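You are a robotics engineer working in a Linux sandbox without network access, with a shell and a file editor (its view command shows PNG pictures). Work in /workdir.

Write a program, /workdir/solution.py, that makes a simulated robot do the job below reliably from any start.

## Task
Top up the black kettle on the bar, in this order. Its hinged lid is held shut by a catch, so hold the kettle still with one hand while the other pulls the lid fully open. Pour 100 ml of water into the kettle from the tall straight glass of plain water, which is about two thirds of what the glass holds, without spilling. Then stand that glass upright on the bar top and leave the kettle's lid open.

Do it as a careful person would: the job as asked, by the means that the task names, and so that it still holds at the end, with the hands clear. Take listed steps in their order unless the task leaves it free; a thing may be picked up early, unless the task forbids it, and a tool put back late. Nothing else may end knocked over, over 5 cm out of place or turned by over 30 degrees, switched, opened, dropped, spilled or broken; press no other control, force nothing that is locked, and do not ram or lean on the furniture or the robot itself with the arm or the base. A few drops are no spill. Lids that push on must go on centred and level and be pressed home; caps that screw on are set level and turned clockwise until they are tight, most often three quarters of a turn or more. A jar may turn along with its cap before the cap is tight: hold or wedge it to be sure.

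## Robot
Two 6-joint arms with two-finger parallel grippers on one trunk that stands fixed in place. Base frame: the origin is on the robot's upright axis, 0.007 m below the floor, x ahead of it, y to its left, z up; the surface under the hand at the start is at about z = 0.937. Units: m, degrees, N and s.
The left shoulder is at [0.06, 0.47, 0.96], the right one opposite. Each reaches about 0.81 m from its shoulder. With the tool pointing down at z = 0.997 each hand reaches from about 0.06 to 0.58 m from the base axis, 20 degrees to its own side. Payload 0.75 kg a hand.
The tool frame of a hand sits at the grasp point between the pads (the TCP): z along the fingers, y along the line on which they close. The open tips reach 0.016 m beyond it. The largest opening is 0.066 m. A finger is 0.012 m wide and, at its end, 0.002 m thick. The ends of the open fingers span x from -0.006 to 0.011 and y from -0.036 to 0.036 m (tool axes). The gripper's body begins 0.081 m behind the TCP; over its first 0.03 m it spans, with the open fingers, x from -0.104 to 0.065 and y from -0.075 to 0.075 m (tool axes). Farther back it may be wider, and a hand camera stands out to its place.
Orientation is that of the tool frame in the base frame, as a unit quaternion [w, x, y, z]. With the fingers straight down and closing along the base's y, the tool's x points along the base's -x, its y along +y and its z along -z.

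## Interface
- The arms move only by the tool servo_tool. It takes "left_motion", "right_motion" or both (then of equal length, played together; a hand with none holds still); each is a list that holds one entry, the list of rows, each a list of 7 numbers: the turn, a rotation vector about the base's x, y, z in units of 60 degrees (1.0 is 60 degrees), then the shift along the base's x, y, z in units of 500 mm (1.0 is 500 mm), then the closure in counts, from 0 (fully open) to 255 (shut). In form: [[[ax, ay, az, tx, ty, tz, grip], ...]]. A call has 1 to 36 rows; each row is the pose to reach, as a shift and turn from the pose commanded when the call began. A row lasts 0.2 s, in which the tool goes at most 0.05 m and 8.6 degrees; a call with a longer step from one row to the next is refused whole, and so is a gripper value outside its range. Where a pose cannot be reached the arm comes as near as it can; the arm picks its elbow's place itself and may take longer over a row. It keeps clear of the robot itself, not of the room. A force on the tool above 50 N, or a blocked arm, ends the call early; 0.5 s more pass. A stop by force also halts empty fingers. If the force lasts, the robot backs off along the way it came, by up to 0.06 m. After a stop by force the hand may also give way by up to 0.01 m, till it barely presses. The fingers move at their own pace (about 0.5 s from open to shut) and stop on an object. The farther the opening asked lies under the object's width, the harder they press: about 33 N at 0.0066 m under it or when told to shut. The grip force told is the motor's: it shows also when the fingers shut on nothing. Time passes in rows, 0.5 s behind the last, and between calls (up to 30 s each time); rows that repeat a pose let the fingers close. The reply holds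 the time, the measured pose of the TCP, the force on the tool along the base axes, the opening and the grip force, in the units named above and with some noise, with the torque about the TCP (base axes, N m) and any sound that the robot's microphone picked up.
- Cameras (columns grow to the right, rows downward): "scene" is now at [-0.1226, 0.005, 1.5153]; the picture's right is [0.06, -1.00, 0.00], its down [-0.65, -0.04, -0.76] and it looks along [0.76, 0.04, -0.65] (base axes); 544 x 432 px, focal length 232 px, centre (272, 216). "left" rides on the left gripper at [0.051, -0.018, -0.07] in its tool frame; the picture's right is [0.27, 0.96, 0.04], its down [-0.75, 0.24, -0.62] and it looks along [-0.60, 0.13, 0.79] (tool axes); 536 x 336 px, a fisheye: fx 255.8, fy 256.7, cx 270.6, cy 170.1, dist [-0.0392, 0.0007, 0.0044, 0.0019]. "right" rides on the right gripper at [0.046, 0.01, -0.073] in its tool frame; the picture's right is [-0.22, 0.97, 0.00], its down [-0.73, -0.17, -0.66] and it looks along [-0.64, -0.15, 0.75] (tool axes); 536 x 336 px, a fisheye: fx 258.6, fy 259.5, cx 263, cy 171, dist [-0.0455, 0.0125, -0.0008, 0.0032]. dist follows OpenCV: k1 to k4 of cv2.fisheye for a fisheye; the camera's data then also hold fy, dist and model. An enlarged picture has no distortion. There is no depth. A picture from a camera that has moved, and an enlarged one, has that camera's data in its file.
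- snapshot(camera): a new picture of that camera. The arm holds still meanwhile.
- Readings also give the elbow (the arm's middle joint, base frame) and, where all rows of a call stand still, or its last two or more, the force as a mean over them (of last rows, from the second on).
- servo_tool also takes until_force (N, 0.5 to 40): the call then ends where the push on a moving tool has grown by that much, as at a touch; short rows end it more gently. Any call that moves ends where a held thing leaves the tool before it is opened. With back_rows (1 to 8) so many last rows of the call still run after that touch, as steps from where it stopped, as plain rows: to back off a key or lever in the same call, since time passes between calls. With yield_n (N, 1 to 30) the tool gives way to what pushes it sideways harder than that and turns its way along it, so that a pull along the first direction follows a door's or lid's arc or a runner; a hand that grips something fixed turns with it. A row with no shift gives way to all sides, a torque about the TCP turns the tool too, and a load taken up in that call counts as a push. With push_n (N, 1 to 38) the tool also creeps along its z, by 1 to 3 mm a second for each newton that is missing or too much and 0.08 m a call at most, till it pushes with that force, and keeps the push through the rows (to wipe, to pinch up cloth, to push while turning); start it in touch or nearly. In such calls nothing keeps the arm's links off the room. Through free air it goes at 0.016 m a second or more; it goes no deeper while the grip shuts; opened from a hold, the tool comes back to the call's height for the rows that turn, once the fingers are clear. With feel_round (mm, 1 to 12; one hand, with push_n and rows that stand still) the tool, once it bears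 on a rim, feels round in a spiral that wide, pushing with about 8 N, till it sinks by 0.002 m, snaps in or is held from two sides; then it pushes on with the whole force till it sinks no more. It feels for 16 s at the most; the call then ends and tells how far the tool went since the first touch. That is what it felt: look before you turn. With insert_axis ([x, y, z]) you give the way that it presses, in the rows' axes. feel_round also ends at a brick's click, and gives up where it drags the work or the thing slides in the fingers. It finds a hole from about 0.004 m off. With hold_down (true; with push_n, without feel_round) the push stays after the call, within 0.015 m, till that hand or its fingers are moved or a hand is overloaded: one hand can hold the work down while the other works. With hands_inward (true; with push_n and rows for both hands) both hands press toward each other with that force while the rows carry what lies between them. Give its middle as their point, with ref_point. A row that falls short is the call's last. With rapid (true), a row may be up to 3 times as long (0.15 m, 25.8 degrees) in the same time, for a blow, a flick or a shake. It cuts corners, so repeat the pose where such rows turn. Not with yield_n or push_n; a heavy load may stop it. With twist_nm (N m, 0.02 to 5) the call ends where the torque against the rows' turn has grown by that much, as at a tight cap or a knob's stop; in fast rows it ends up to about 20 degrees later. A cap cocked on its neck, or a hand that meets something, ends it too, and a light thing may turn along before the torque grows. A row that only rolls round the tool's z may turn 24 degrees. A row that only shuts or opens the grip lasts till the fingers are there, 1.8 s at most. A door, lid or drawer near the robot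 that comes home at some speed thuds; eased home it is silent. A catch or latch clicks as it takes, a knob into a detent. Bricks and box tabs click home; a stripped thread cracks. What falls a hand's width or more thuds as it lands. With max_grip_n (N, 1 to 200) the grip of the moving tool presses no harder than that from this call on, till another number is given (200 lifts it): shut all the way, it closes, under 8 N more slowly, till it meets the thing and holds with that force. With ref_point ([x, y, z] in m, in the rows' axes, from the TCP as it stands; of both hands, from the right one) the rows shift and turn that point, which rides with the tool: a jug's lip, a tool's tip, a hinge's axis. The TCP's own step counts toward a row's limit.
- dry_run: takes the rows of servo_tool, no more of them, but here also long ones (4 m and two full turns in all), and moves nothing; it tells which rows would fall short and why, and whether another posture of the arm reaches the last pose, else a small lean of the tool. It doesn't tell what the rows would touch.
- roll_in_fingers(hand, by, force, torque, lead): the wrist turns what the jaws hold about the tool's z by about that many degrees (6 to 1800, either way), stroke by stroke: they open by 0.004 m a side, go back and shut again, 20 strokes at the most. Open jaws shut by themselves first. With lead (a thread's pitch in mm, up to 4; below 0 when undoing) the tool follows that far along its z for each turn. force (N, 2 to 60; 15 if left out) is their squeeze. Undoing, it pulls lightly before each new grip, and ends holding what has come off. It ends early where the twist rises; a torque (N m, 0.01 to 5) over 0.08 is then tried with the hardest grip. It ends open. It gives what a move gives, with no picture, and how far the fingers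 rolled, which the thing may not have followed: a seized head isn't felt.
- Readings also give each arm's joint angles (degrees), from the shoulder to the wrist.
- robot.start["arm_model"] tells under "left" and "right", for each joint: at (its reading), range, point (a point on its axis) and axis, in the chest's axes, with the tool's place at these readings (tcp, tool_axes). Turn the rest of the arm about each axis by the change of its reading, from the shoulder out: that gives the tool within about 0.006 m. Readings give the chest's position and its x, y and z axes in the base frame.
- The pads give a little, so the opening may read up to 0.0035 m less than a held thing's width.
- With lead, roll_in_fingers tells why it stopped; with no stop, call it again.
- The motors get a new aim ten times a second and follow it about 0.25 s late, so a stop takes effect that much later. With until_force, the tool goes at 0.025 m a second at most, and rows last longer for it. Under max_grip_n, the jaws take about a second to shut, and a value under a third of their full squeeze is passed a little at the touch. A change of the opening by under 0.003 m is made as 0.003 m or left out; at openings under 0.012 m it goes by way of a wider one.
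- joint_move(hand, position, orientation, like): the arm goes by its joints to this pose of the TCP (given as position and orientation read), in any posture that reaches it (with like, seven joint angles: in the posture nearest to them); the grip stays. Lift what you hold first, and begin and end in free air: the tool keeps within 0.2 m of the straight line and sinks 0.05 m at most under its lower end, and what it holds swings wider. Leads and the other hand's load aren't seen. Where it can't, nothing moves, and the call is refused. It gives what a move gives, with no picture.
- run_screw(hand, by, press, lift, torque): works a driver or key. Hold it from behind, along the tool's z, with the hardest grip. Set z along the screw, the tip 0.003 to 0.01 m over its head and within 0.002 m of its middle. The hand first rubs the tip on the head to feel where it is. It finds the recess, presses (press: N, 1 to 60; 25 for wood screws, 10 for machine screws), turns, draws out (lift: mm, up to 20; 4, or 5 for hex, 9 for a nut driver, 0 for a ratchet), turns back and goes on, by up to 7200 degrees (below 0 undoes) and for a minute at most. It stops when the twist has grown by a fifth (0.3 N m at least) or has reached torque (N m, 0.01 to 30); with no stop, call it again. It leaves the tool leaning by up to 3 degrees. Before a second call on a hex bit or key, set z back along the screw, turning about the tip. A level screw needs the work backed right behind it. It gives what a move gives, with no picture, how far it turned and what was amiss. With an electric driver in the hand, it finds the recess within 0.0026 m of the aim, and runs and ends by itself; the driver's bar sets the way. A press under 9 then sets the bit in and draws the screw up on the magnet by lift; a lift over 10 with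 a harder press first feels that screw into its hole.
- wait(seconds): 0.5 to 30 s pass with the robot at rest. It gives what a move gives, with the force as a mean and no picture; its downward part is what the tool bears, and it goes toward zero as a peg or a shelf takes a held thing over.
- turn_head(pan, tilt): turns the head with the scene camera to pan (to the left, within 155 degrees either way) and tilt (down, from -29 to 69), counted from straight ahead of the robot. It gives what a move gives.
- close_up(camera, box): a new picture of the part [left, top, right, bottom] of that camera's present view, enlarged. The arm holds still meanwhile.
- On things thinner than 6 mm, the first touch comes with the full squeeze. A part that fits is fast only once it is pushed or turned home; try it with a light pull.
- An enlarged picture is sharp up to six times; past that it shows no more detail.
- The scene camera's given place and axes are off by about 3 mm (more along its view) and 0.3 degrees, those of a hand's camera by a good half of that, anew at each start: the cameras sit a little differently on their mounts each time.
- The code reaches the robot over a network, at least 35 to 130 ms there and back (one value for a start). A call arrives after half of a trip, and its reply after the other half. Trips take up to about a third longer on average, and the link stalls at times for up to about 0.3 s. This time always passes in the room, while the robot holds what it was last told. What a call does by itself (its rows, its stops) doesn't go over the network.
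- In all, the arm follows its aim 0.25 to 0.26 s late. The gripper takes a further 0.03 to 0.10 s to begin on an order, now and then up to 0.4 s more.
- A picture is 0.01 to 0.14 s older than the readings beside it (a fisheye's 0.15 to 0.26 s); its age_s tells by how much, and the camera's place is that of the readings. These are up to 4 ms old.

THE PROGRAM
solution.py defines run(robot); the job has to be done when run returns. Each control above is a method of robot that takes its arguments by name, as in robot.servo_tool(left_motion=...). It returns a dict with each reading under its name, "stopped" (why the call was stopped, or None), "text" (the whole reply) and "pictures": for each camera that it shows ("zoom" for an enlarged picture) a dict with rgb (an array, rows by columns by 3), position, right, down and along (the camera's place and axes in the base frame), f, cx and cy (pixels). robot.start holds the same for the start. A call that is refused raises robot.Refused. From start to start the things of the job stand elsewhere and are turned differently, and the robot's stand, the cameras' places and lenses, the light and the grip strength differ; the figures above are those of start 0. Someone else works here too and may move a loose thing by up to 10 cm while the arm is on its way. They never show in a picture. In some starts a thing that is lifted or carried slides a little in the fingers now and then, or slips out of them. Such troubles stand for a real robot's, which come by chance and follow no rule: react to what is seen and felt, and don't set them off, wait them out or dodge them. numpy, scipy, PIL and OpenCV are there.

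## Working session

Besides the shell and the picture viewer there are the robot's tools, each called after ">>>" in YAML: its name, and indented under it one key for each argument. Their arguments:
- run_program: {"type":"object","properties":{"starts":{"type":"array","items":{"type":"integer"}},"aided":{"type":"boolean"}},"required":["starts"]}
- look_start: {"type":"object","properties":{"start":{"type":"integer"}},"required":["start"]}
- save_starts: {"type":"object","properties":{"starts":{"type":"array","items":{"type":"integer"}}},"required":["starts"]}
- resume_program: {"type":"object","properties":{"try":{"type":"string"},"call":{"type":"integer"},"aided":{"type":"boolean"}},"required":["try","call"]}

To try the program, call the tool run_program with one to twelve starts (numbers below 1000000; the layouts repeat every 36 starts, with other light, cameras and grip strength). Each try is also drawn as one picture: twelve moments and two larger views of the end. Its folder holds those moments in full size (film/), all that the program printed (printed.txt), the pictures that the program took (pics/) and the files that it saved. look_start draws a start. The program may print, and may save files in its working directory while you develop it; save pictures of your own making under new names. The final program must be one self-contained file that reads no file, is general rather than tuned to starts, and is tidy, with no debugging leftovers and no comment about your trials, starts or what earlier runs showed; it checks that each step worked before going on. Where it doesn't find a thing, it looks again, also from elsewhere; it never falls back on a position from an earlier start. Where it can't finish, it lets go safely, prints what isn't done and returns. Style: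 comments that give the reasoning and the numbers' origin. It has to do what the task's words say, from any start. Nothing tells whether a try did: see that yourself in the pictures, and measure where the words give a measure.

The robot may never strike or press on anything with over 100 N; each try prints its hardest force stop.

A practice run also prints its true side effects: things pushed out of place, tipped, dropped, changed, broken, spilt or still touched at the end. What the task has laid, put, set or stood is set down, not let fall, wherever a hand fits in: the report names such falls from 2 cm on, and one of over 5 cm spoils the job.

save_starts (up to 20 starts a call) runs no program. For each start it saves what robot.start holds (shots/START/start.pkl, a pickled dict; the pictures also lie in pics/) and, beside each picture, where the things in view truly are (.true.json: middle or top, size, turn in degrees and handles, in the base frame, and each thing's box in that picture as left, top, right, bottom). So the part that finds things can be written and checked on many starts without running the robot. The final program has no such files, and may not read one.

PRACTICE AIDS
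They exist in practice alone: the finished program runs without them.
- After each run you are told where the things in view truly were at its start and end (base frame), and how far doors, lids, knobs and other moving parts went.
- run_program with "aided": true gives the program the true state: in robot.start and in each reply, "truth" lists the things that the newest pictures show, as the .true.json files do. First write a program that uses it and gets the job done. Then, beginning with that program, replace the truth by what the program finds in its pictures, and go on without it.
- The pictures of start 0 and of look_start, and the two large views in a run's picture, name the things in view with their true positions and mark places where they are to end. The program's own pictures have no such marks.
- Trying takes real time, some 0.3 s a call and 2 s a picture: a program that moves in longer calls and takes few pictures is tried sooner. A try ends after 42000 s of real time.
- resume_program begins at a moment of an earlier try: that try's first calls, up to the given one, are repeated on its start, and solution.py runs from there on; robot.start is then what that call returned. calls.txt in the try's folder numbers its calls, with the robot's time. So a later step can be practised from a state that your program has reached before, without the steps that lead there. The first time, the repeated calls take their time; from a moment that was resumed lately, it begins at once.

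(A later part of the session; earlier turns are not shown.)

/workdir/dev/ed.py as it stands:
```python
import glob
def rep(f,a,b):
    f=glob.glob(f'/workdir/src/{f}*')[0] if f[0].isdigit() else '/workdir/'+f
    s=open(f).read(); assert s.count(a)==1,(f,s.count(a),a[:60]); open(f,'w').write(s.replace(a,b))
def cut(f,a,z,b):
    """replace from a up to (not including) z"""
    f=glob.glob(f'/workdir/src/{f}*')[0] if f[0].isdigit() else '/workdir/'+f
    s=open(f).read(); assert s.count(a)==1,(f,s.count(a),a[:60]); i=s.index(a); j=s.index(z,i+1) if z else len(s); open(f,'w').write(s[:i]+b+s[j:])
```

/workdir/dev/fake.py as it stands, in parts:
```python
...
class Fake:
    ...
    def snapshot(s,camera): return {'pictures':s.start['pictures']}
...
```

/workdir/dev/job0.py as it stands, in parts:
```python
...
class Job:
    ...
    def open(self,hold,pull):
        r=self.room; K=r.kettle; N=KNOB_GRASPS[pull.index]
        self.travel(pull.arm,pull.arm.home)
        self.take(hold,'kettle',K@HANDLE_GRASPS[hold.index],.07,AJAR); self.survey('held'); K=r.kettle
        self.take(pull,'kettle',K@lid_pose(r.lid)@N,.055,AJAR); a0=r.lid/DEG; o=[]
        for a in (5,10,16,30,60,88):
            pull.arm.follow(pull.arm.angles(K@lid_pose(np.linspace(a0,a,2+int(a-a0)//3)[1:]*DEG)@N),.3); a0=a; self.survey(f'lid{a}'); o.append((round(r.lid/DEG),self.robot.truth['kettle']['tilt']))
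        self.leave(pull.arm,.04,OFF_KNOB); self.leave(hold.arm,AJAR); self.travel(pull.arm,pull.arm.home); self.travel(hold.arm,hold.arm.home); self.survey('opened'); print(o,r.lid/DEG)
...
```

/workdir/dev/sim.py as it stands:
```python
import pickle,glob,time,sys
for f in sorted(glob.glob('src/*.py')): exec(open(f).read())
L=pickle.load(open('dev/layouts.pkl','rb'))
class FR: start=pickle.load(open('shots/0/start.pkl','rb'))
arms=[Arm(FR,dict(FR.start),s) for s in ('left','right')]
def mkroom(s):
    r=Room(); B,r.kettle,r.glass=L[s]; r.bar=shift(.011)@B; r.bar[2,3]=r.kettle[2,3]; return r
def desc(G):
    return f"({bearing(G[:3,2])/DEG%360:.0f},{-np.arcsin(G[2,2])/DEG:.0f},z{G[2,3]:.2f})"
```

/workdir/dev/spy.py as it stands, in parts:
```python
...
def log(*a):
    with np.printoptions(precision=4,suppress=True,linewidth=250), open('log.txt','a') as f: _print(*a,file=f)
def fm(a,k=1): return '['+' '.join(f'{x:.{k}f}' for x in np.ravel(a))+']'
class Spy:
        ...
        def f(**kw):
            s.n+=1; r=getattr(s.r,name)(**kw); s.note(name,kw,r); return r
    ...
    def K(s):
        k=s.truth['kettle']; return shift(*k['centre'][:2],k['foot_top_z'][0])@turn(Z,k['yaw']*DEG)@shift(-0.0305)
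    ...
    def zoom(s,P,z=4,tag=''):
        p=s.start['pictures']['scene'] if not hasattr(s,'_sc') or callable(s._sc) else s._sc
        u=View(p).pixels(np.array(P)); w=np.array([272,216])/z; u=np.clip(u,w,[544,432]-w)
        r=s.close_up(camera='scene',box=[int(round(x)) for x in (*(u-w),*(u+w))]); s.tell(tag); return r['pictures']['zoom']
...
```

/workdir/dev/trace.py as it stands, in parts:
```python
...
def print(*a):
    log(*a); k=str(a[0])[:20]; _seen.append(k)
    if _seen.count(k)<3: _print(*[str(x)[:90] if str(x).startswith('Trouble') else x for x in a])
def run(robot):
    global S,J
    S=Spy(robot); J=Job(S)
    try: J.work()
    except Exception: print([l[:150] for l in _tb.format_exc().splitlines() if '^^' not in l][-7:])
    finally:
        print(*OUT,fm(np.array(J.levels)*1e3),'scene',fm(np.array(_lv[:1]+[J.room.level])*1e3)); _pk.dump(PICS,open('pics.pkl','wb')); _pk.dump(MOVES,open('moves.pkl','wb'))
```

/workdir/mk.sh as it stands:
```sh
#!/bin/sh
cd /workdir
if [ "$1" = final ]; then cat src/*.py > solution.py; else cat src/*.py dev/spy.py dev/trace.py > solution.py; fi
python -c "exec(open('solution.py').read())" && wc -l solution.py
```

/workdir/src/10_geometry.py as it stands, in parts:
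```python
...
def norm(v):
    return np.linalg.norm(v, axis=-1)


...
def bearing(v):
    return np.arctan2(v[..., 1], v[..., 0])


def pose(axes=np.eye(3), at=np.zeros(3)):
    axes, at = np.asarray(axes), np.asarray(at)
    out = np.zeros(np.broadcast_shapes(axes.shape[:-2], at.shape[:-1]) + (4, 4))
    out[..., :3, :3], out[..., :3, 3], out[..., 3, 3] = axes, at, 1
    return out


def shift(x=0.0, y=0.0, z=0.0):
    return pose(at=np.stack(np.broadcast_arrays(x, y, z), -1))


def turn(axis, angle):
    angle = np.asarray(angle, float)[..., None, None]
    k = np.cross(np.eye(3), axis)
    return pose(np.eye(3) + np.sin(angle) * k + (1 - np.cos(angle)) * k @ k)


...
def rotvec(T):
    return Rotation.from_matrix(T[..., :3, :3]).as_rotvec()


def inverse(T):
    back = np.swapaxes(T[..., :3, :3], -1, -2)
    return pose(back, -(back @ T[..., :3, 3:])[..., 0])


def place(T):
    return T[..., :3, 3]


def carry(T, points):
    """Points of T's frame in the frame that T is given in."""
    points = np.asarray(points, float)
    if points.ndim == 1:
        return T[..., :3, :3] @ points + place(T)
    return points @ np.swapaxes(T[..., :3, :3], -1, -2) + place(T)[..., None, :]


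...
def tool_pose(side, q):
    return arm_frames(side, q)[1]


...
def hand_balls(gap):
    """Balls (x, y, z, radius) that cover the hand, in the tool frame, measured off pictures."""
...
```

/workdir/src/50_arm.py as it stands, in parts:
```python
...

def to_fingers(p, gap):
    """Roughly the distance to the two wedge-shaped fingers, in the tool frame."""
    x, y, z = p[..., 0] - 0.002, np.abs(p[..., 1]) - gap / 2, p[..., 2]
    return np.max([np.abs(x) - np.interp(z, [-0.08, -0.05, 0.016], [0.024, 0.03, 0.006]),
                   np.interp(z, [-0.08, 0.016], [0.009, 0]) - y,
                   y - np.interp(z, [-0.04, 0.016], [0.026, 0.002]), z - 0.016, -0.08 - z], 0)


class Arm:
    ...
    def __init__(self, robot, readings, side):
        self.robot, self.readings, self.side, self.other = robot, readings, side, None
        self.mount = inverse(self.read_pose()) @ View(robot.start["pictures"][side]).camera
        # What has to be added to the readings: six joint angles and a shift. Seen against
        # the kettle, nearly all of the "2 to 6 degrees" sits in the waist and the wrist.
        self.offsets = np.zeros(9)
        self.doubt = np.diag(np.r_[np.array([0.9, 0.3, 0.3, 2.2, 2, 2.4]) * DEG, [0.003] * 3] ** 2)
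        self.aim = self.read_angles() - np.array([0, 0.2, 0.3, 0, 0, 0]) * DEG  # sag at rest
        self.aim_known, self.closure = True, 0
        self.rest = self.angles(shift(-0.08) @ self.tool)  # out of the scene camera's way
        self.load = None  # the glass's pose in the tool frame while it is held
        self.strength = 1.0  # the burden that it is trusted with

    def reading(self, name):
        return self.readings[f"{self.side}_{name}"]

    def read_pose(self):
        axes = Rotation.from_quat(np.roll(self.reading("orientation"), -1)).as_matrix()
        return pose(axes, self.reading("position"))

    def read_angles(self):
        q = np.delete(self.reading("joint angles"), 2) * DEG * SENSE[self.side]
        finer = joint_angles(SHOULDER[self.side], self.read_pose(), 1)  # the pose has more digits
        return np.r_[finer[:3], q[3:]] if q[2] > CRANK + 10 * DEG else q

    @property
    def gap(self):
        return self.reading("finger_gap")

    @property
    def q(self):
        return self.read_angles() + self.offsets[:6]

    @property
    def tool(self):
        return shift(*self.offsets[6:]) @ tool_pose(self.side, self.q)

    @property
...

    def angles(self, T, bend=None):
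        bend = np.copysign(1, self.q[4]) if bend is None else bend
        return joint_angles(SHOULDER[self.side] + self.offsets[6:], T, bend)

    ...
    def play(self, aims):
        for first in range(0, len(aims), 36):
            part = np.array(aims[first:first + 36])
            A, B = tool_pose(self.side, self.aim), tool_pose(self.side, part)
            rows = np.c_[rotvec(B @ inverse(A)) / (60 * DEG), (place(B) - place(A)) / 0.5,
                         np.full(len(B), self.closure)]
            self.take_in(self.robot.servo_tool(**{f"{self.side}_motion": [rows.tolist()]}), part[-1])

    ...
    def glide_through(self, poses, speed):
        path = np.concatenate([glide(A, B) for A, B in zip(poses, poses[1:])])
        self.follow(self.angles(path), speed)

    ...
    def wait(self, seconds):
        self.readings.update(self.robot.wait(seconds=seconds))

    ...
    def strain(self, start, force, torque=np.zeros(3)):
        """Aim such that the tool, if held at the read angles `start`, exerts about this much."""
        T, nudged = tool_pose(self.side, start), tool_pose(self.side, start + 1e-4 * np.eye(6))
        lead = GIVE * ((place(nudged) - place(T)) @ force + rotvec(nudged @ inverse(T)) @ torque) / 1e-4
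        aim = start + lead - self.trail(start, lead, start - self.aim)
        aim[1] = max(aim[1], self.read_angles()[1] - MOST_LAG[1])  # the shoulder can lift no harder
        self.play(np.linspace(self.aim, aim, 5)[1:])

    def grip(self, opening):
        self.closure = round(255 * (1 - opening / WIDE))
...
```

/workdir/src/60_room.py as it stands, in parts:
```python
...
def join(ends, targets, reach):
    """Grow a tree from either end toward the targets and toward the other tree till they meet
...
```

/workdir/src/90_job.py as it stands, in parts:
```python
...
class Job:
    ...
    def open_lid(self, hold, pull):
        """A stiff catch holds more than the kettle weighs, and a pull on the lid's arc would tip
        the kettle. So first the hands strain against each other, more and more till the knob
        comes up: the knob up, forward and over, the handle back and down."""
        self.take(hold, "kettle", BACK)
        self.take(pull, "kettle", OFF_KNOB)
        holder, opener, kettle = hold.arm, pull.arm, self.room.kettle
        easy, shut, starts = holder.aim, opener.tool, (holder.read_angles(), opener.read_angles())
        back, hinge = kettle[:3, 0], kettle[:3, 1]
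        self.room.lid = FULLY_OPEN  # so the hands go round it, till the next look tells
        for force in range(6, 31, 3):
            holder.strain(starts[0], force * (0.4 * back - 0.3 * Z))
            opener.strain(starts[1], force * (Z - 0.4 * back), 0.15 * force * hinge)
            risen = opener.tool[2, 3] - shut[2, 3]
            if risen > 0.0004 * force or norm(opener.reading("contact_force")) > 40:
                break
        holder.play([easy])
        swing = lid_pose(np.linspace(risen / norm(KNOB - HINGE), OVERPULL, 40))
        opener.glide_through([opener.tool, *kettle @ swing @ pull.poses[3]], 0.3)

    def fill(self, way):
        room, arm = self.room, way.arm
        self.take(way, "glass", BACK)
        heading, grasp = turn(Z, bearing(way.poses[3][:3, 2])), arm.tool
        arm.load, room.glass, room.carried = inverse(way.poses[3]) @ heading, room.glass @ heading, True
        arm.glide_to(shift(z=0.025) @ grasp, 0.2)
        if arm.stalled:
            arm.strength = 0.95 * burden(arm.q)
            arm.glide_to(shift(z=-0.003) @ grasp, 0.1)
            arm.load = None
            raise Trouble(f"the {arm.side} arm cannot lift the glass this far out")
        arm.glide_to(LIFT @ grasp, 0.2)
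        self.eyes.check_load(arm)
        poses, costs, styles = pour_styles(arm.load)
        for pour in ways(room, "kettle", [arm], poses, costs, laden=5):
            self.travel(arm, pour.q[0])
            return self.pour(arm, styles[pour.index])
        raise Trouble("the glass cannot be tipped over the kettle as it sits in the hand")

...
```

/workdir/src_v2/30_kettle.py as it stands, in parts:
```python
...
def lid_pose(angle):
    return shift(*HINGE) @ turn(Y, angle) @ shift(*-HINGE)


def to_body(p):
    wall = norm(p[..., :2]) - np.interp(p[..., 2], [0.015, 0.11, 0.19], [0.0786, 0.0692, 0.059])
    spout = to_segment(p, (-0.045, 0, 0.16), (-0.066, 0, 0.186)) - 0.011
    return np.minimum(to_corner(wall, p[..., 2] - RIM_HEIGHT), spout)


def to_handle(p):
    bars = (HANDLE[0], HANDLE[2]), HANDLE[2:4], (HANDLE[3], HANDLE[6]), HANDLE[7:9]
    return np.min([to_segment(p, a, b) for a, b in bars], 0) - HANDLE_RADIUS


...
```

>>> resume_program:
  try: "032_start12"
  call: 233
  aided: true

```text
start 12: the program ran to its end; ended at 550 s after 33 calls; force stops 0; side effects: kettle was pushed out of place; picture: runs/035_start12/film.png
truly, at the start (base frame, m): kettle middle [0.58, -0.147, 1.021], turned -96.0 degrees; kettle lid middle [0.584, -0.119, 1.122], turned to -0.0 degrees (shut 0.0, open 82.0); tall glass middle [0.572, 0.075, 0.998], turned -114.0 degrees; bar top top [0.74, 0.001, 0.923], turned -84.0 degrees; kettle switch middle [0.482, -0.16, 0.945], turned to -0.0 degrees (shut 0.0, open 14.0)
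truly, at the end (base frame, m): kettle middle [0.547, -0.093, 1.021], turned -156.0 degrees; kettle lid middle [0.528, -0.102, 1.179], turned to 81.8 degrees (shut 0.0, open 82.0); tall glass middle [0.572, 0.075, 0.998], turned -114.0 degrees; bar top top [0.74, 0.001, 0.923], turned -84.0 degrees; kettle switch middle [0.487, -0.014, 0.945], turned to 0.0 degrees (shut 0.0, open 14.0); right bar cupboard drawer middle [0.644, -0.31, 0.77], slid to 0.0 (shut 0.0, open 0.455)
truly, parts that move: kettle lid turns from 0 (shut) to 82 (open) degrees: -0 at the start, -0 to 82 on the way, 81.8 at the end; kettle switch turns from 0 (shut) to 14 (open) degrees: -0 at the start, -0 to -0 on the way, 0 at the end; right bar cupboard drawer slides from 0 (shut) to 455 (open) mm: 0 at the start, 0 to 0 on the way, 0 at the end; gift box lid turns from 0 (shut) to 170 (open) degrees: -0 at the start, -0 to -0 on the way, -0 at the end; top left bar cupboard drawer slides from 0 (shut) to 455 (open) mm: 0 at the start, 0 to 0 on the way, 0 at the end
0 6 82.0; 20 20.1 0.0206 t532.6 6 82.0; 12 13.5 0.0206 t533.5 6 82.0; 8 7.0 0.021 t534.9 6 82.0; 5 7.5 0.021 t535.7 6 82.0; 3 4.1 0.0213 t536.5 6 82.0; 2 4.5 0.0213 t537.4 6 82.0; 1 3.8 0.0213 t538.8 6 82.0; open 4 82.0; 20 20.2 0.0164 t541.4 4 82.0; 12 13.3 0.0164 t542.2 3 82.0; 8 7.0 0.0168 t543.6 3 82.0; 5 7.1 0.0168 t544.4 3 82.0; 3 3.7 0.0168 t545.8 3 82.0; 2 4.1 0.0168 t546.6 3 82.0; 1 2.9 0.0168 t548.0 3 82.0; open 0 81.8;
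```

View /workdir/runs/035_start12/o.png

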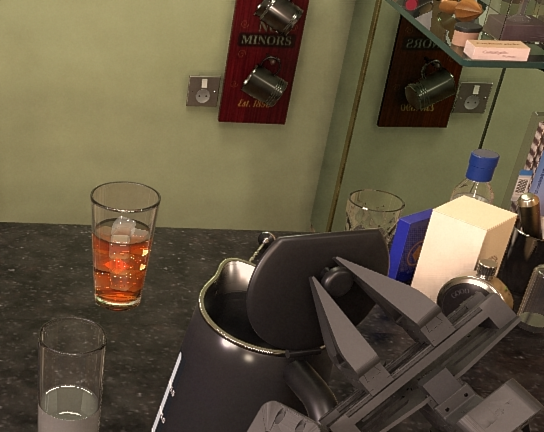

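```bash
cd /workdir && cp -r src src_v3 && python - <<'E'
exec(open('dev/ed.py').read())
rep('50','''        self.play(np.linspace(self.aim, aim, 5)[1:])

    def grip''','''        self.ease_to(aim)

    def ease_to(self, aim):
        self.play(np.linspace(self.aim, aim, 5)[1:])

    def grip''')
rep('50','''    def angles(self, T, bend=None):''','''    @property
    def wind_up(self):  # the turn by which the tool trails its aim; the wrist gives 5 degrees to 1 N m
        return rotvec(tool_pose(self.side, self.aim) @ inverse(self.read_pose()))

    def angles(self, T, bend=None):''')
rep('90','holder.play([easy])','holder.ease_to(easy)')
cut('90','        swing = lid_pose(np.linspace(risen','    def fill(','''        swing = kettle @ lid_pose(np.arange(OVERPULL, risen / norm(KNOB - HINGE), -6 * DEG)[::-1]) @ pull.poses[3]
        for pair in zip([opener.tool, *swing], swing):
            opener.glide_through(pair, 0.3)
            swing_log(self, opener, holder, kettle, pair[1] @ inverse(pull.poses[3]))

''')
rep('90','''or norm(opener.reading("contact_force")) > 40:''','''or norm(opener.reading("contact_force")) > 46:''')
rep('dev/trace.py','''def run(robot):
    global S,J
''','''STOP=None
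def swing_log(j,o,h,K,L):
    if S.truth:
        S.zoom(carry(K,.15*Z),4); k=S.truth['kettle']
        log('SWING',round(norm(rotvec(inverse(K)@L))/DEG),'lid',S.truth['kettle lid']['now'],'tilt',k['tilt'],fm((carry(inverse(K),np.array(k['centre']))-[.0305,0,.098])*1e3,0),'wind',fm(o.wind_up@K[:3,:3]/DEG),'lag',fm((o.read_angles()-o.aim)/DEG),'pos',fm((place(o.tool)-carry(L,KNOB))@K[:3,:3]*1e3,0))
class _Start:
    def __init__(s,r):
        s.r=r; s.Refused=r.Refused; st=dict(r.wait(seconds=0.5)); st['pictures']={}; tr=[]
        for c in('left','right','scene'): x=r.snapshot(camera=c); st['pictures'][c]=x['pictures'][c]; tr+=x.get('truth',[])
        st['truth']=tr; s.start=st
    def __getattr__(s,n): return getattr(s.r,n)
def run(robot):
    global S,J
    if 'left' not in robot.start.get('pictures',{}) or 'scene' not in robot.start['pictures']: robot=_Start(robot)
    if STOP: f=Job.advance; Job.advance=lambda j:not STOP(j) and f(j)
''')
rep('50','self.rest = self.angles(shift(-0.08) @ self.tool)  # out of the scene camera\'s way','self.rest = self.angles(pose(at=SHOULDER[side]) @ REST, 1)')
rep('50','''

def to_fingers''','''REST = shift(0.16, 0, 0.2) @ turn(Y, np.pi)  # of the tool from its shoulder: out of the head's view


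def to_fingers''')
E
sed -i 's/roughlyREST/roughly\nREST/' src/50_arm.py; head -8 src/50_arm.py; ./mk.sh; echo "STOP=lambda j:j.room.lid>0 or OUT.count('O')>=2" >> solution.py
```

```text
# ---------------------------------------------------------------- one arm
WIDE = 0.066  # the hand's largest opening
MOST_LAG = np.array([1.5, 4.8, 3.5, 6, 6, 8]) * DEG  # of each joint behind its aim, if all is well
GIVE = np.array([0.6, 0.2, 0.3, 0.6, 0.3, 0.6]) * DEG  # of each joint under 1 N m, roughly
REST = shift(0.16, 0, 0.2) @ turn(Y, np.pi)  # of the tool from its shoulder: out of the head's view


def to_fingers(p, gap):
1871 solution.py
```

>>> run_program:
  starts: [12]
  aided: true

```text
start 12: the program ran to its end; ended at 291 s after 155 calls; force stops 1, the hardest at 50 N; side effects: kettle was pushed out of place; picture: runs/036_start12/film.png
truly, at the start (base frame, m): kettle middle [0.58, -0.147, 1.021], turned -96.0 degrees; kettle lid middle [0.584, -0.119, 1.122], turned to -0.0 degrees (shut 0.0, open 82.0); tall glass middle [0.572, 0.075, 0.998], turned -114.0 degrees; bar top top [0.74, 0.001, 0.923], turned -84.0 degrees; kettle switch middle [0.482, -0.16, 0.945], turned to -0.0 degrees (shut 0.0, open 14.0)
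truly, at the end (base frame, m): kettle middle [0.546, -0.099, 1.021], turned -159.0 degrees; kettle lid middle [0.572, -0.09, 1.125], turned to 2.9 degrees (shut 0.0, open 82.0); tall glass middle [0.572, 0.075, 0.998], turned -114.0 degrees; bar top top [0.74, 0.001, 0.923], turned -84.0 degrees
truly, parts that move: kettle lid turns from 0 (shut) to 82 (open) degrees: -0 at the start, -0 to 82 on the way, 2.9 at the end; kettle switch turns from 0 (shut) to 14 (open) degrees: -0 at the start, -0 to -0 on the way, 0 at the end; right bar cupboard drawer slides from 0 (shut) to 455 (open) mm: 0 at the start, 0 to 0 on the way, 0 at the end; gift box lid turns from 0 (shut) to 170 (open) degrees: -0 at the start, -0 to -0 on the way, -0 at the end; top left bar cupboard drawer slides from 0 (shut) to 455 (open) mm: 0 at the start, 0 to 0 on the way, 0 at the end; light switch rocker turns from -7 (shut) to 7 (open) degrees: 7 at the start, 7 to 7 on the way, 7 at the end
Trouble: stopped in row 4 (right hand): the force on the tool passed its limit at 50 N (th
Not done: the lid is not open; 0 ml are poured, not 100; the kettle is not in its place.
r-60 O O [] scene [72.5]
```

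```bash
cd /workdir && grep 'OPEN\|CATCH\|SWING\|pulled\|Trouble' runs/036_start12/log.txt | cut -c1-150; grep 'aim kettle.*right' runs/036_start12/log.txt | cut -c1-100
```

```text
OPEN left (120,-0,z0.10) 0.8 (220,30,z0.23) 0.79
CATCH 6 0 14 0 0.1
CATCH 9 1 13 1 0.2
Trouble: stopped in row 4 (right hand): the force on the tool passed its limit at 50 N (the readings are from after the stop); the commanded pose is n
OPEN left (120,-0,z0.10) 0.8 (230,22,z0.23) 0.82
CATCH 6 2 26 0 4.6
CATCH 9 5 15 0 6.9
SWING 7 lid 11.9 tilt 1 [-0 1 5] wind [-1.5 2.0 -0.7] lag [0.2 2.6 -0.4 -1.2 -0.5 -0.5] pos [3 1 6]
SWING 13 lid 17.0 tilt 2 [-0 1 5] wind [-1.0 2.3 -0.7] lag [0.1 2.5 -0.1 -0.7 -0.5 -0.2] pos [4 1 4]
SWING 19 lid 23.7 tilt 1 [-0 1 5] wind [-1.2 1.9 -0.2] lag [-0.0 2.4 -0.0 -0.5 -0.0 -0.8] pos [4 -0 5]
SWING 25 lid 29.1 tilt 1 [-0 1 5] wind [-1.0 2.3 -0.7] lag [0.3 2.6 -0.3 -1.0 -0.3 0.1] pos [4 -1 4]
SWING 31 lid 35.5 tilt 1 [-0 1 5] wind [-1.0 2.0 -0.1] lag [0.4 2.4 0.1 -0.6 0.3 -0.5] pos [5 -1 4]
SWING 37 lid 40.9 tilt 1 [-0 1 5] wind [-0.8 2.7 -0.3] lag [0.3 2.6 -0.3 -1.2 0.4 0.6] pos [4 -1 3]
SWING 43 lid 47.2 tilt 1 [-0 1 5] wind [-0.7 2.3 -0.2] lag [0.4 2.4 0.0 -0.5 0.4 -0.2] pos [5 -2 3]
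SWING 49 lid 52.8 tilt 1 [-0 1 5] wind [-0.6 2.7 -0.2] lag [0.4 2.4 0.0 -0.6 0.4 0.2] pos [5 -2 3]
SWING 55 lid 59.1 tilt 1 [-0 1 5] wind [-0.5 -0.1 -0.4] lag [0.4 -0.0 -0.1 -0.5 0.2 -0.0] pos [5 -2 2]
SWING 61 lid 64.6 tilt 1 [-0 1 5] wind [-0.4 0.3 -0.5] lag [0.4 -0.1 -0.2 -0.6 0.5 0.5] pos [4 -2 2]
SWING 67 lid 70.8 tilt 1 [-2 0 5] wind [-0.4 0.2 -0.7] lag [0.4 0.1 -0.4 -0.7 0.3 0.5] pos [4 -2 1]
SWING 73 lid 74.6 tilt 2 [0 2 5] wind [0.4 1.6 -1.2] lag [0.1 -0.3 -0.0 -0.9 0.5 2.4] pos [5 -0 1]
SWING 79 lid 80.5 tilt 3 [-2 2 6] wind [0.2 2.1 -1.7] lag [-0.4 -0.4 -0.1 -1.4 0.4 3.3] pos [5 3 2]
SWING 85 lid 82.0 tilt 6 [-5 3 8] wind [1.0 4.9 -2.1] lag [-1.0 -0.3 0.8 -1.2 0.8 5.5] pos [2 6 2]
TRUTH pulled K [0.541, -0.107, 1.025] -159.0 6 lid 82.0 G [0.572, 0.075, 0.998] 0
P5 aim kettle [0.81, 0.81] 90 True right [-0.2 -0.0 -0.0 0.1 -1.0 5.1] [0.4 -1.4 3.1] 
P6 aim kettle [0.84, 0.85] 98 True right [-0.2 -0.0 -0.0 0.1 -1.2 5.3] [1.3 -1.8 2.8] 
P13 aim kettle [0.71, 0.7] 107 True right [-0.0 -0.0 0.1 0.5 -1.2 5.0] [-1.3 -2.8 0.4] 
P14 aim kettle [0.66, 0.67] 73 True right [0.0 -0.0 0.1 0.6 -1.1 5.1] [-1.8 -3.3 -0.1] 
P21 aim kettle [0.72, 0.72] 102 True right [-0.0 -0.0 0.0 0.5 -1.1 5.0] [-3.2 -4.5 -0.0] 
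P22 aim kettle [0.55, 0.57] 58 True right [-0.1 0.1 0.1 0.0 -1.2 5.0] [-1.6 -1.7 1.2] 
```

```bash
cd /workdir && python - <<'E'
import glob
exec(''.join(open(f).read() for f in sorted(glob.glob('src/*.py'))))
E,c=KNOB_GRASPS
tab={}
for e in E:
    G=e[-1]; h=round(bearing(G[:3,2])/DEG)%360; p=round(-np.arcsin(G[2,2])/DEG)
    out=[]
    for T,gap in ((lid_pose(OVERPULL)@G,.021),(lid_pose(OVERPULL)@G@np.array([np.eye(4),*OFF_KNOB]),AJAR)):
        b=hand_balls(gap); P=carry(T,b[:,:3]); out.append(round(1e3*(np.minimum(to_body(P),to_handle(P))-b[:,3]).min()))
    if h>=180 or h==0: tab.setdefault(h,[]).append((p,*out))
for h in sorted(tab): print(h,tab[h])
E
```

```text
0 [(16, 66, 67), (22, 66, 66), (30, 66, 67), (40, 66, 67)]
180 [(30, -15, -15), (40, -15, -15)]
190 [(30, -22, -22), (40, -22, -22)]
200 [(22, -18, -18), (30, -6, -6), (40, -5, -5)]
210 [(16, -13, -16), (22, -16, -16), (30, -10, -10), (40, 5, 5)]
220 [(16, -15, -15), (22, -17, -17), (30, -14, -14), (40, -1, -1)]
230 [(16, 1, 1), (22, 2, 2), (30, 1, 1), (40, 6, 6)]
240 [(16, 19, 19), (22, 19, 19), (30, 19, 19), (40, 19, 19)]
250 [(16, 35, 27), (22, 35, 30), (30, 35, 30), (40, 35, 30)]
260 [(16, 43, 34), (22, 46, 36), (30, 48, 36), (40, 48, 37)]
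270 [(16, 50, 40), (22, 52, 43), (30, 54, 43), (40, 53, 41)]
280 [(16, 57, 47), (22, 59, 48), (30, 60, 49)]
290 [(16, 60, 50), (22, 60, 49), (30, 60, 49)]
300 [(16, 60, 50), (22, 60, 50), (30, 59, 49)]
310 [(16, 60, 51), (22, 60, 51), (30, 59, 51), (40, 60, 51)]
320 [(16, 60, 53), (22, 60, 53), (30, 60, 53), (40, 60, 53)]
330 [(16, 61, 56), (22, 61, 55), (30, 61, 55), (40, 61, 56)]
340 [(16, 62, 59), (22, 62, 59), (30, 62, 59), (40, 63, 59)]
350 [(16, 64, 62), (22, 64, 62), (30, 64, 63), (40, 64, 63)]
```

```bash
cd /workdir; cat dev/p2.py; sed -n 60,217p src/20_vision.py
```

```text
"""offline play of Job.advance; args: layouts (n>=36: disturbed + noisy slides)"""
exec(open('dev/sim.py').read())
f=lambda D:f"({D[0,3]*100:.0f},{D[1,3]*100:.0f},{bearing(D[:3,0])/DEG:.0f})"
class A(Arm):
    q=gap=None
    def follow(s,path,speed): s.q=path[-1]; s.far+=sweep(np.diff(path,axis=0)).sum()
class J(Job):
    def travel(s,a,g):
        t=time.process_time(); case=pickle.dumps((s.room,[(x.q,x.load,x.gap) for x in s.arms],a.side,g)); f=a.far; ok=True
        try: Job.travel(s,a,g)
        except Trouble: s.w.append('errR'); a.q=g; ok=False
        s.k+=1; pickle.dump((case,ok,time.process_time()-t,a.far-f),open(f'/tmp/routes/{s.n}_{s.k}.pkl','wb'))
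    def go(s,w): s.travel(w.arm,w.q[0]); w.arm.q=w.q[-1]
    def home(s,*ws):
        for w in ws: s.travel(w.arm,w.arm.rest)
    def lead(s,way,th,b):
        s.go(way); D=way.poses[-3]@inverse(way.poses[3]); D[2,3]=0; r=s.room; T=getattr(r,th)@D
        if th=='kettle' and b is BACK and way.poses[3][2,3]<.16:
            H=shift(.125); P=r.kettle@way.poses[3:-2]@inverse(way.poses[3])@H; P=np.concatenate([P[:1]]+[glide(A,B,6) for A,B in zip(P,P[1:])]); yaw=bearing(P[0][:3,0]); Ks=[]
            for A,B in zip(P,P[1:]):
                u=(place(B)-place(A))@turn(Z,yaw)[:3,:3]; w=np.linspace(rotvec(B@inverse(A))[2],u[1]/.165,60); vy=u[1]-.125*w
                yaw+=w[np.argmax(np.abs(vy-.04*w)<=s.rho*np.sqrt(u[0]**2+vy**2+.005*w*w)+1e-9)]; Ks.append(pose(at=place(B))@turn(Z,yaw)@inverse(H))
            Ks=np.array(Ks); e=norm(place(Ks[-1])-place(T)); T=Ks[-1]; sp=(norm(place(Ks)-place(r.glass))-.11).min()
            if e>.025 or sp<.012 or from_edge(r,Ks).min()<.07: s.w.append(f'err{e*1e3:.0f} sp{sp*1e3:.0f} edge{from_edge(r,Ks).min()*1e3:.0f}')
        setattr(r,th,T@shift(*s.rng.normal(0,.003,2))@turn(Z,s.rng.normal(0,1.5*DEG)))
        way.arm.q=way.arm.angles(getattr(r,th)@way.poses[3]@b[-1]) if 0 else way.q[-1]; s.home(way); s.o.append(f"{'G' if th=='glass' else 'spin' if b is OFF_KNOB else ''}{way.arm.side[0]}{f(D)}{way.merit:.1f}")
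    def open_lid(s,h,p):
        s.go(h); s.go(p); s.room.lid=FULLY_OPEN; h.arm.q=h.arm.angles(tool_pose(h.arm.side,h.arm.q)@BACK[0]); s.home(*sorted((h,p),key=lambda w:w.arm.side)); s.o.append('O')
    def fill(s,w):
        s.levels=[.07,.033]; s.o.append('P'+w.arm.side[0]); s.go(w); a,r=w.arm,s.room; hd=turn(Z, bearing(w.poses[3][:3, 2]))
        a.load, r.glass, r.carried = inverse(w.poses[3]) @ hd, r.glass @ hd, True; a.gap=GLASS_GAP; poses, costs, styles = pour_styles(a.load)
        try:
            s.travel(a,ways(r, "kettle", [a], poses, costs, laden=5)[0].q[0]); w=glass_ways(r,a,a.load)[0]; s.travel(a,w.q[-1])
        except (Trouble,IndexError) as e: s.w.append('errR-laden'+str(e)[:5])
        a.load,r.carried,a.gap=None,False,WIDE; a.q=a.angles(tool_pose(a.side,w.q[3])@BACK[0],w.bend); s.home(w); r.glass=pose(at=place(r.glass))
def mkjob():
    j=J(FR)
    for a in j.arms: a.__class__=A; a.q=a.rest; a.gap=WIDE; a.far=0
    return j
def one(n):
    j=mkjob(); j.n=n; j.k=0; r=j.room=mkroom(n%36); j.o=[]; j.rng=np.random.default_rng(n); t=time.process_time(); j.w=[]; j.rho=.45
    while n>=36:
        th=j.rng.choice(['kettle','glass']); a=j.rng.uniform(0,6.28); T=shift(*(j.rng.uniform(.04,.1)*np.array([np.cos(a),np.sin(a)])))@getattr(r,th); u=r.but(**{th:T})
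        if from_edge(u,T).min()>.09 and u.clearance(glass_balls(shift(z=.03)@u.glass),'glass')>.02 and min(norm((place(T)-x)[:2]) for x in SHOULDER.values())<.75:
            setattr(r,th,T); j.o.append(th[0]); break
    r.kettle_home=r.kettle
    try:
        for i in range(22):
            if not j.advance(): break
        else: j.o.append('FAIL long')
    except Trouble: j.o.append('FAIL')
    return [n,*j.o,round(r.astray(r.kettle),1),f'{time.process_time()-t:.0f}s {sum(a.far for a in j.arms):.0f}m '+' '.join(j.w)]
if __name__=='__main__':
    import multiprocessing as mp
    ns=eval(sys.argv[1]); N=[]
    for x in mp.Pool(2).imap(one,ns):
        N.append(len(x)-3)
        if len(ns)<10 or len(x)>12 or 'FAIL' in str(x) or 'err' in str(x): print(*x,flush=True)
    print(np.bincount(N))
    for s, f in ((surface, facing), (np.swapaxes(surface, 0, 1), facing.T)):
        cross = f[:-1] * f[1:] < 0
        part = (f[:-1][cross] / (f[:-1][cross] - f[1:][cross]))[:, None]
        found.append(s[:-1][cross] * (1 - part) + s[1:][cross] * part)
    found = np.concatenate(found)
    return outline_rows(found[:, :3], unit(found[:, 3:]), STEP)


def in_sight(points, eye, distance, depth):
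    """Whether each point's ray to the eye stays less than depth deep in a solid."""
    steps = np.r_[0.004:0.03:0.004, 0.03:0.4:0.012][:, None, None]
    steps = np.minimum(steps, norm(eye - points)[:, None])
    return distance(points + steps * unit(eye - points)).min(0) > -depth


class View:
    """One picture with its camera. `unhidden` tells which points nothing else covers."""

    def __init__(self, picture, unhidden=None):
        self.picture, self.unhidden = picture, unhidden
        axes = np.stack([picture[k] for k in ("right", "down", "along")], 1)
        self.camera = pose(axes, picture["position"])
        self.eye = place(self.camera)
        self.size = np.array(picture["rgb"].shape[1::-1])
        # On a log scale an edge is as strong in dim light as in bright; 25 tames the grain.
        self.tone = np.log(picture["rgb"].astype(np.float32) + 25)
        self.blurs = {}

    def pixels(self, points):
        p, pic = (points - self.eye) @ self.camera[:3, :3], self.picture
        if pic.get("model") == "fisheye":
            off = np.arctan2(norm(p[..., :2]), p[..., 2])
            off = off * np.polyval([*pic["dist"][::-1], 1], np.minimum(off, 1.3) ** 2)
            flat = unit(p[..., :2]) * off[..., None]
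        else:
            flat = p[..., :2] / np.maximum(p[..., 2:], 1e-3)
        return flat * [pic["f"], pic.get("fy", pic["f"])] + [pic["cx"] - 0.5, pic["cy"] - 0.5]

    def shows(self, points):
        at = self.pixels(points)
        inside = np.all((at > 3) & (at < self.size - 4), -1)
        if self.picture.get("model") == "fisheye":  # its corners are black
            inside &= norm(at - self.size / 2) < 0.47 * self.size[0]
        return inside

    def project(self, outline, T):
        """The pixels of an outline at pose T, and its unit normals in the picture."""
        at = self.pixels(carry(T, outline[:, :3]))
        return at, unit(self.pixels(carry(T, outline[:, :3] + 1e-4 * outline[:, 3:6])) - at)

    def visible(self, shape, T, spacing):
        """The part of a shape's outline that this picture shows, a point every few pixels."""
        outline = shape(carry(inverse(T), self.eye))
        outline = outline[self.shows(carry(T, outline[:, :3]))]
        cell = np.floor(self.pixels(carry(T, outline[:, :3])) / spacing) @ [4, 4096] + outline[:, 6]
        outline = outline[np.sort(np.unique(cell, return_index=True)[1])]
        if self.unhidden and len(outline):
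            outline = outline[self.unhidden(carry(T, outline[:, :3]), self.eye)]
        return outline

    def sample(self, at, blur):
        if blur not in self.blurs:
            self.blurs[blur] = cv2.GaussianBlur(self.tone, (0, 0), blur)
        flat = np.ascontiguousarray(at.reshape(-1, at.shape[-2], 2), np.float32)
        tones = cv2.remap(self.blurs[blur], flat, None, cv2.INTER_LINEAR, None, cv2.BORDER_REPLICATE)
        return tones.reshape(at.shape[:-1] + (3,))

    def evidence(self, at, normal, kind, scale):
        """How well (0 to 1) the picture shows each point's kind of edge, at `scale` pixels."""
        tangent = normal[..., ::-1] * [1, -1]

        def strip(offset):  # a mean along the edge keeps it and evens out the stone's specks
            middle = at + offset * scale * normal
            return sum(self.sample(middle + k * scale * tangent, 0.7 * scale) for k in (-2, 0, 2)) / 3

        inner, middle, outer = strip(-1.4), strip(0), strip(1.4)
        step = norm(inner - outer) / np.sqrt(3)
        ridge = (middle - (inner + outer) / 2).mean(-1)
        # Where the tone also changes along the outline, the edge belongs to something else.
        clutter = norm(self.sample(at + 1.4 * scale * tangent, 0.7 * scale)
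                       - self.sample(at - 1.4 * scale * tangent, 0.7 * scale)) / np.sqrt(3)
        strength = np.choose(kind.astype(int), [step, (inner - outer).mean(-1), 1.5 * ridge,
                                                np.maximum(2.5 * np.abs(ridge), step)])
        strength = np.maximum(strength, 0) ** 2
        return strength / (strength + 0.06 ** 2 + (1.5 * clutter) ** 2), np.sqrt(strength)

    def match(self, outline, T, scale):
        """The mean evidence for an outline at each of the poses T."""
        at, normal = self.project(outline, T)
        inside = np.all((at > 0) & (at < self.size - 1), -1)
        return (self.evidence(at, normal, outline[:, 6], scale)[0] * inside).mean(-1)


def refine(view, shape, guess, freedom, state, scales):
    """Pull an outline onto the edges near it; returns the new state.

    The pose is guess @ twist(state @ freedom): each row of `freedom` is a motion of one
    standard deviation, so what the picture cannot tell stays near the guess. Each point
    weighs all edges along its normal, with a window that narrows from pass to pass.
    """
    def posed(s):
        return guess @ twist(s @ freedom)

    for scale in scales:
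        outline = view.visible(shape, posed(state), 2 + 1.5 * scale)
        if len(outline) < 12:
            break
        at, normal = view.project(outline, posed(state))
        nudged = view.project(outline, posed(state + 0.01 * np.eye(len(state))))[0]
        slope = np.sum((nudged - at) * normal, -1).T / 0.01
        offsets = np.arange(-5, 5.1, 0.5)[:, None] * scale
        likely, strength = view.evidence(at + offsets[..., None] * normal, normal, outline[:, 6], scale)
        crest = strength / np.maximum(ndimage.maximum_filter1d(strength, 7, axis=0), 1e-6)
        likely = likely * crest ** 6
        change = np.zeros(len(state))
        for window in np.array([2.5, 2, 1.5, 1.2, 1, 0.8, 0.8, 0.8]) * scale:
            weight = likely * np.exp(-0.5 * ((offsets - slope @ change) / window) ** 2)
            weight /= (weight.sum(0) + 0.25) * (2.5 * window) ** 2
            change = np.linalg.solve((slope.T * weight.sum(0)) @ slope + np.eye(len(state)),
                                     slope.T @ (weight * offsets).sum(0) - state)
        state = state + change
    return state


def judged(view, shape, T, scale=1.0, fewest=30):
    """A pose with its mean evidence, and the sum beyond the 0.25 that bare stone gives."""
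    outline = view.visible(shape, T, 3.5)
    mark = float(view.match(outline, T, scale)) if len(outline) >= fewest else 0.0
    return Fit(T, mark, (mark - 0.25) * len(outline))


def polish(view, shape, guess, freedom, state=0.0):
    state = refine(view, shape, guess, freedom, state + np.zeros(len(freedom)), (3, 2, 1.4, 1))
    return judged(view, shape, guess @ twist(state @ freedom))


def fit(view, shape, guess, freedom, tries=900):
    """The best Fit near the guess: random poses, bred from coarse to fine, then polished."""
    rng, outline = np.random.default_rng(0), view.visible(shape, guess, 9)
    if len(outline) < 12:
        return Fit(guess, 0.0, 0.0)
    states = 1.25 * rng.normal(size=(tries, len(freedom)))
    for scale, spread in ((4, 0.4), (2.5, 0.2), (1.8, 0)):
        marks = view.match(outline, guess @ twist(states @ freedom), scale)
        best = states[np.argsort(-marks)[:tries // 20]]
        states = np.r_[best, rng.normal(np.repeat(best, 11, axis=0), spread)]
    return max((polish(view, shape, guess, freedom, state) for state in (0.0, *best[[0, 3, 9]])),
               key=lambda found: found.support)


def freedoms(shifts, turns, about=np.zeros(3)):
    """Rows for fit(): shifts (m) along and turns (degrees) round the shape's axes at a point."""
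    spins = np.diag(np.broadcast_to(turns, 3)) * DEG
    rows = np.r_[np.c_[np.diag(np.broadcast_to(shifts, 3)), np.zeros((3, 3))],
                 np.c_[np.cross(about, spins), spins]]
    return rows[rows.any(1)]
```

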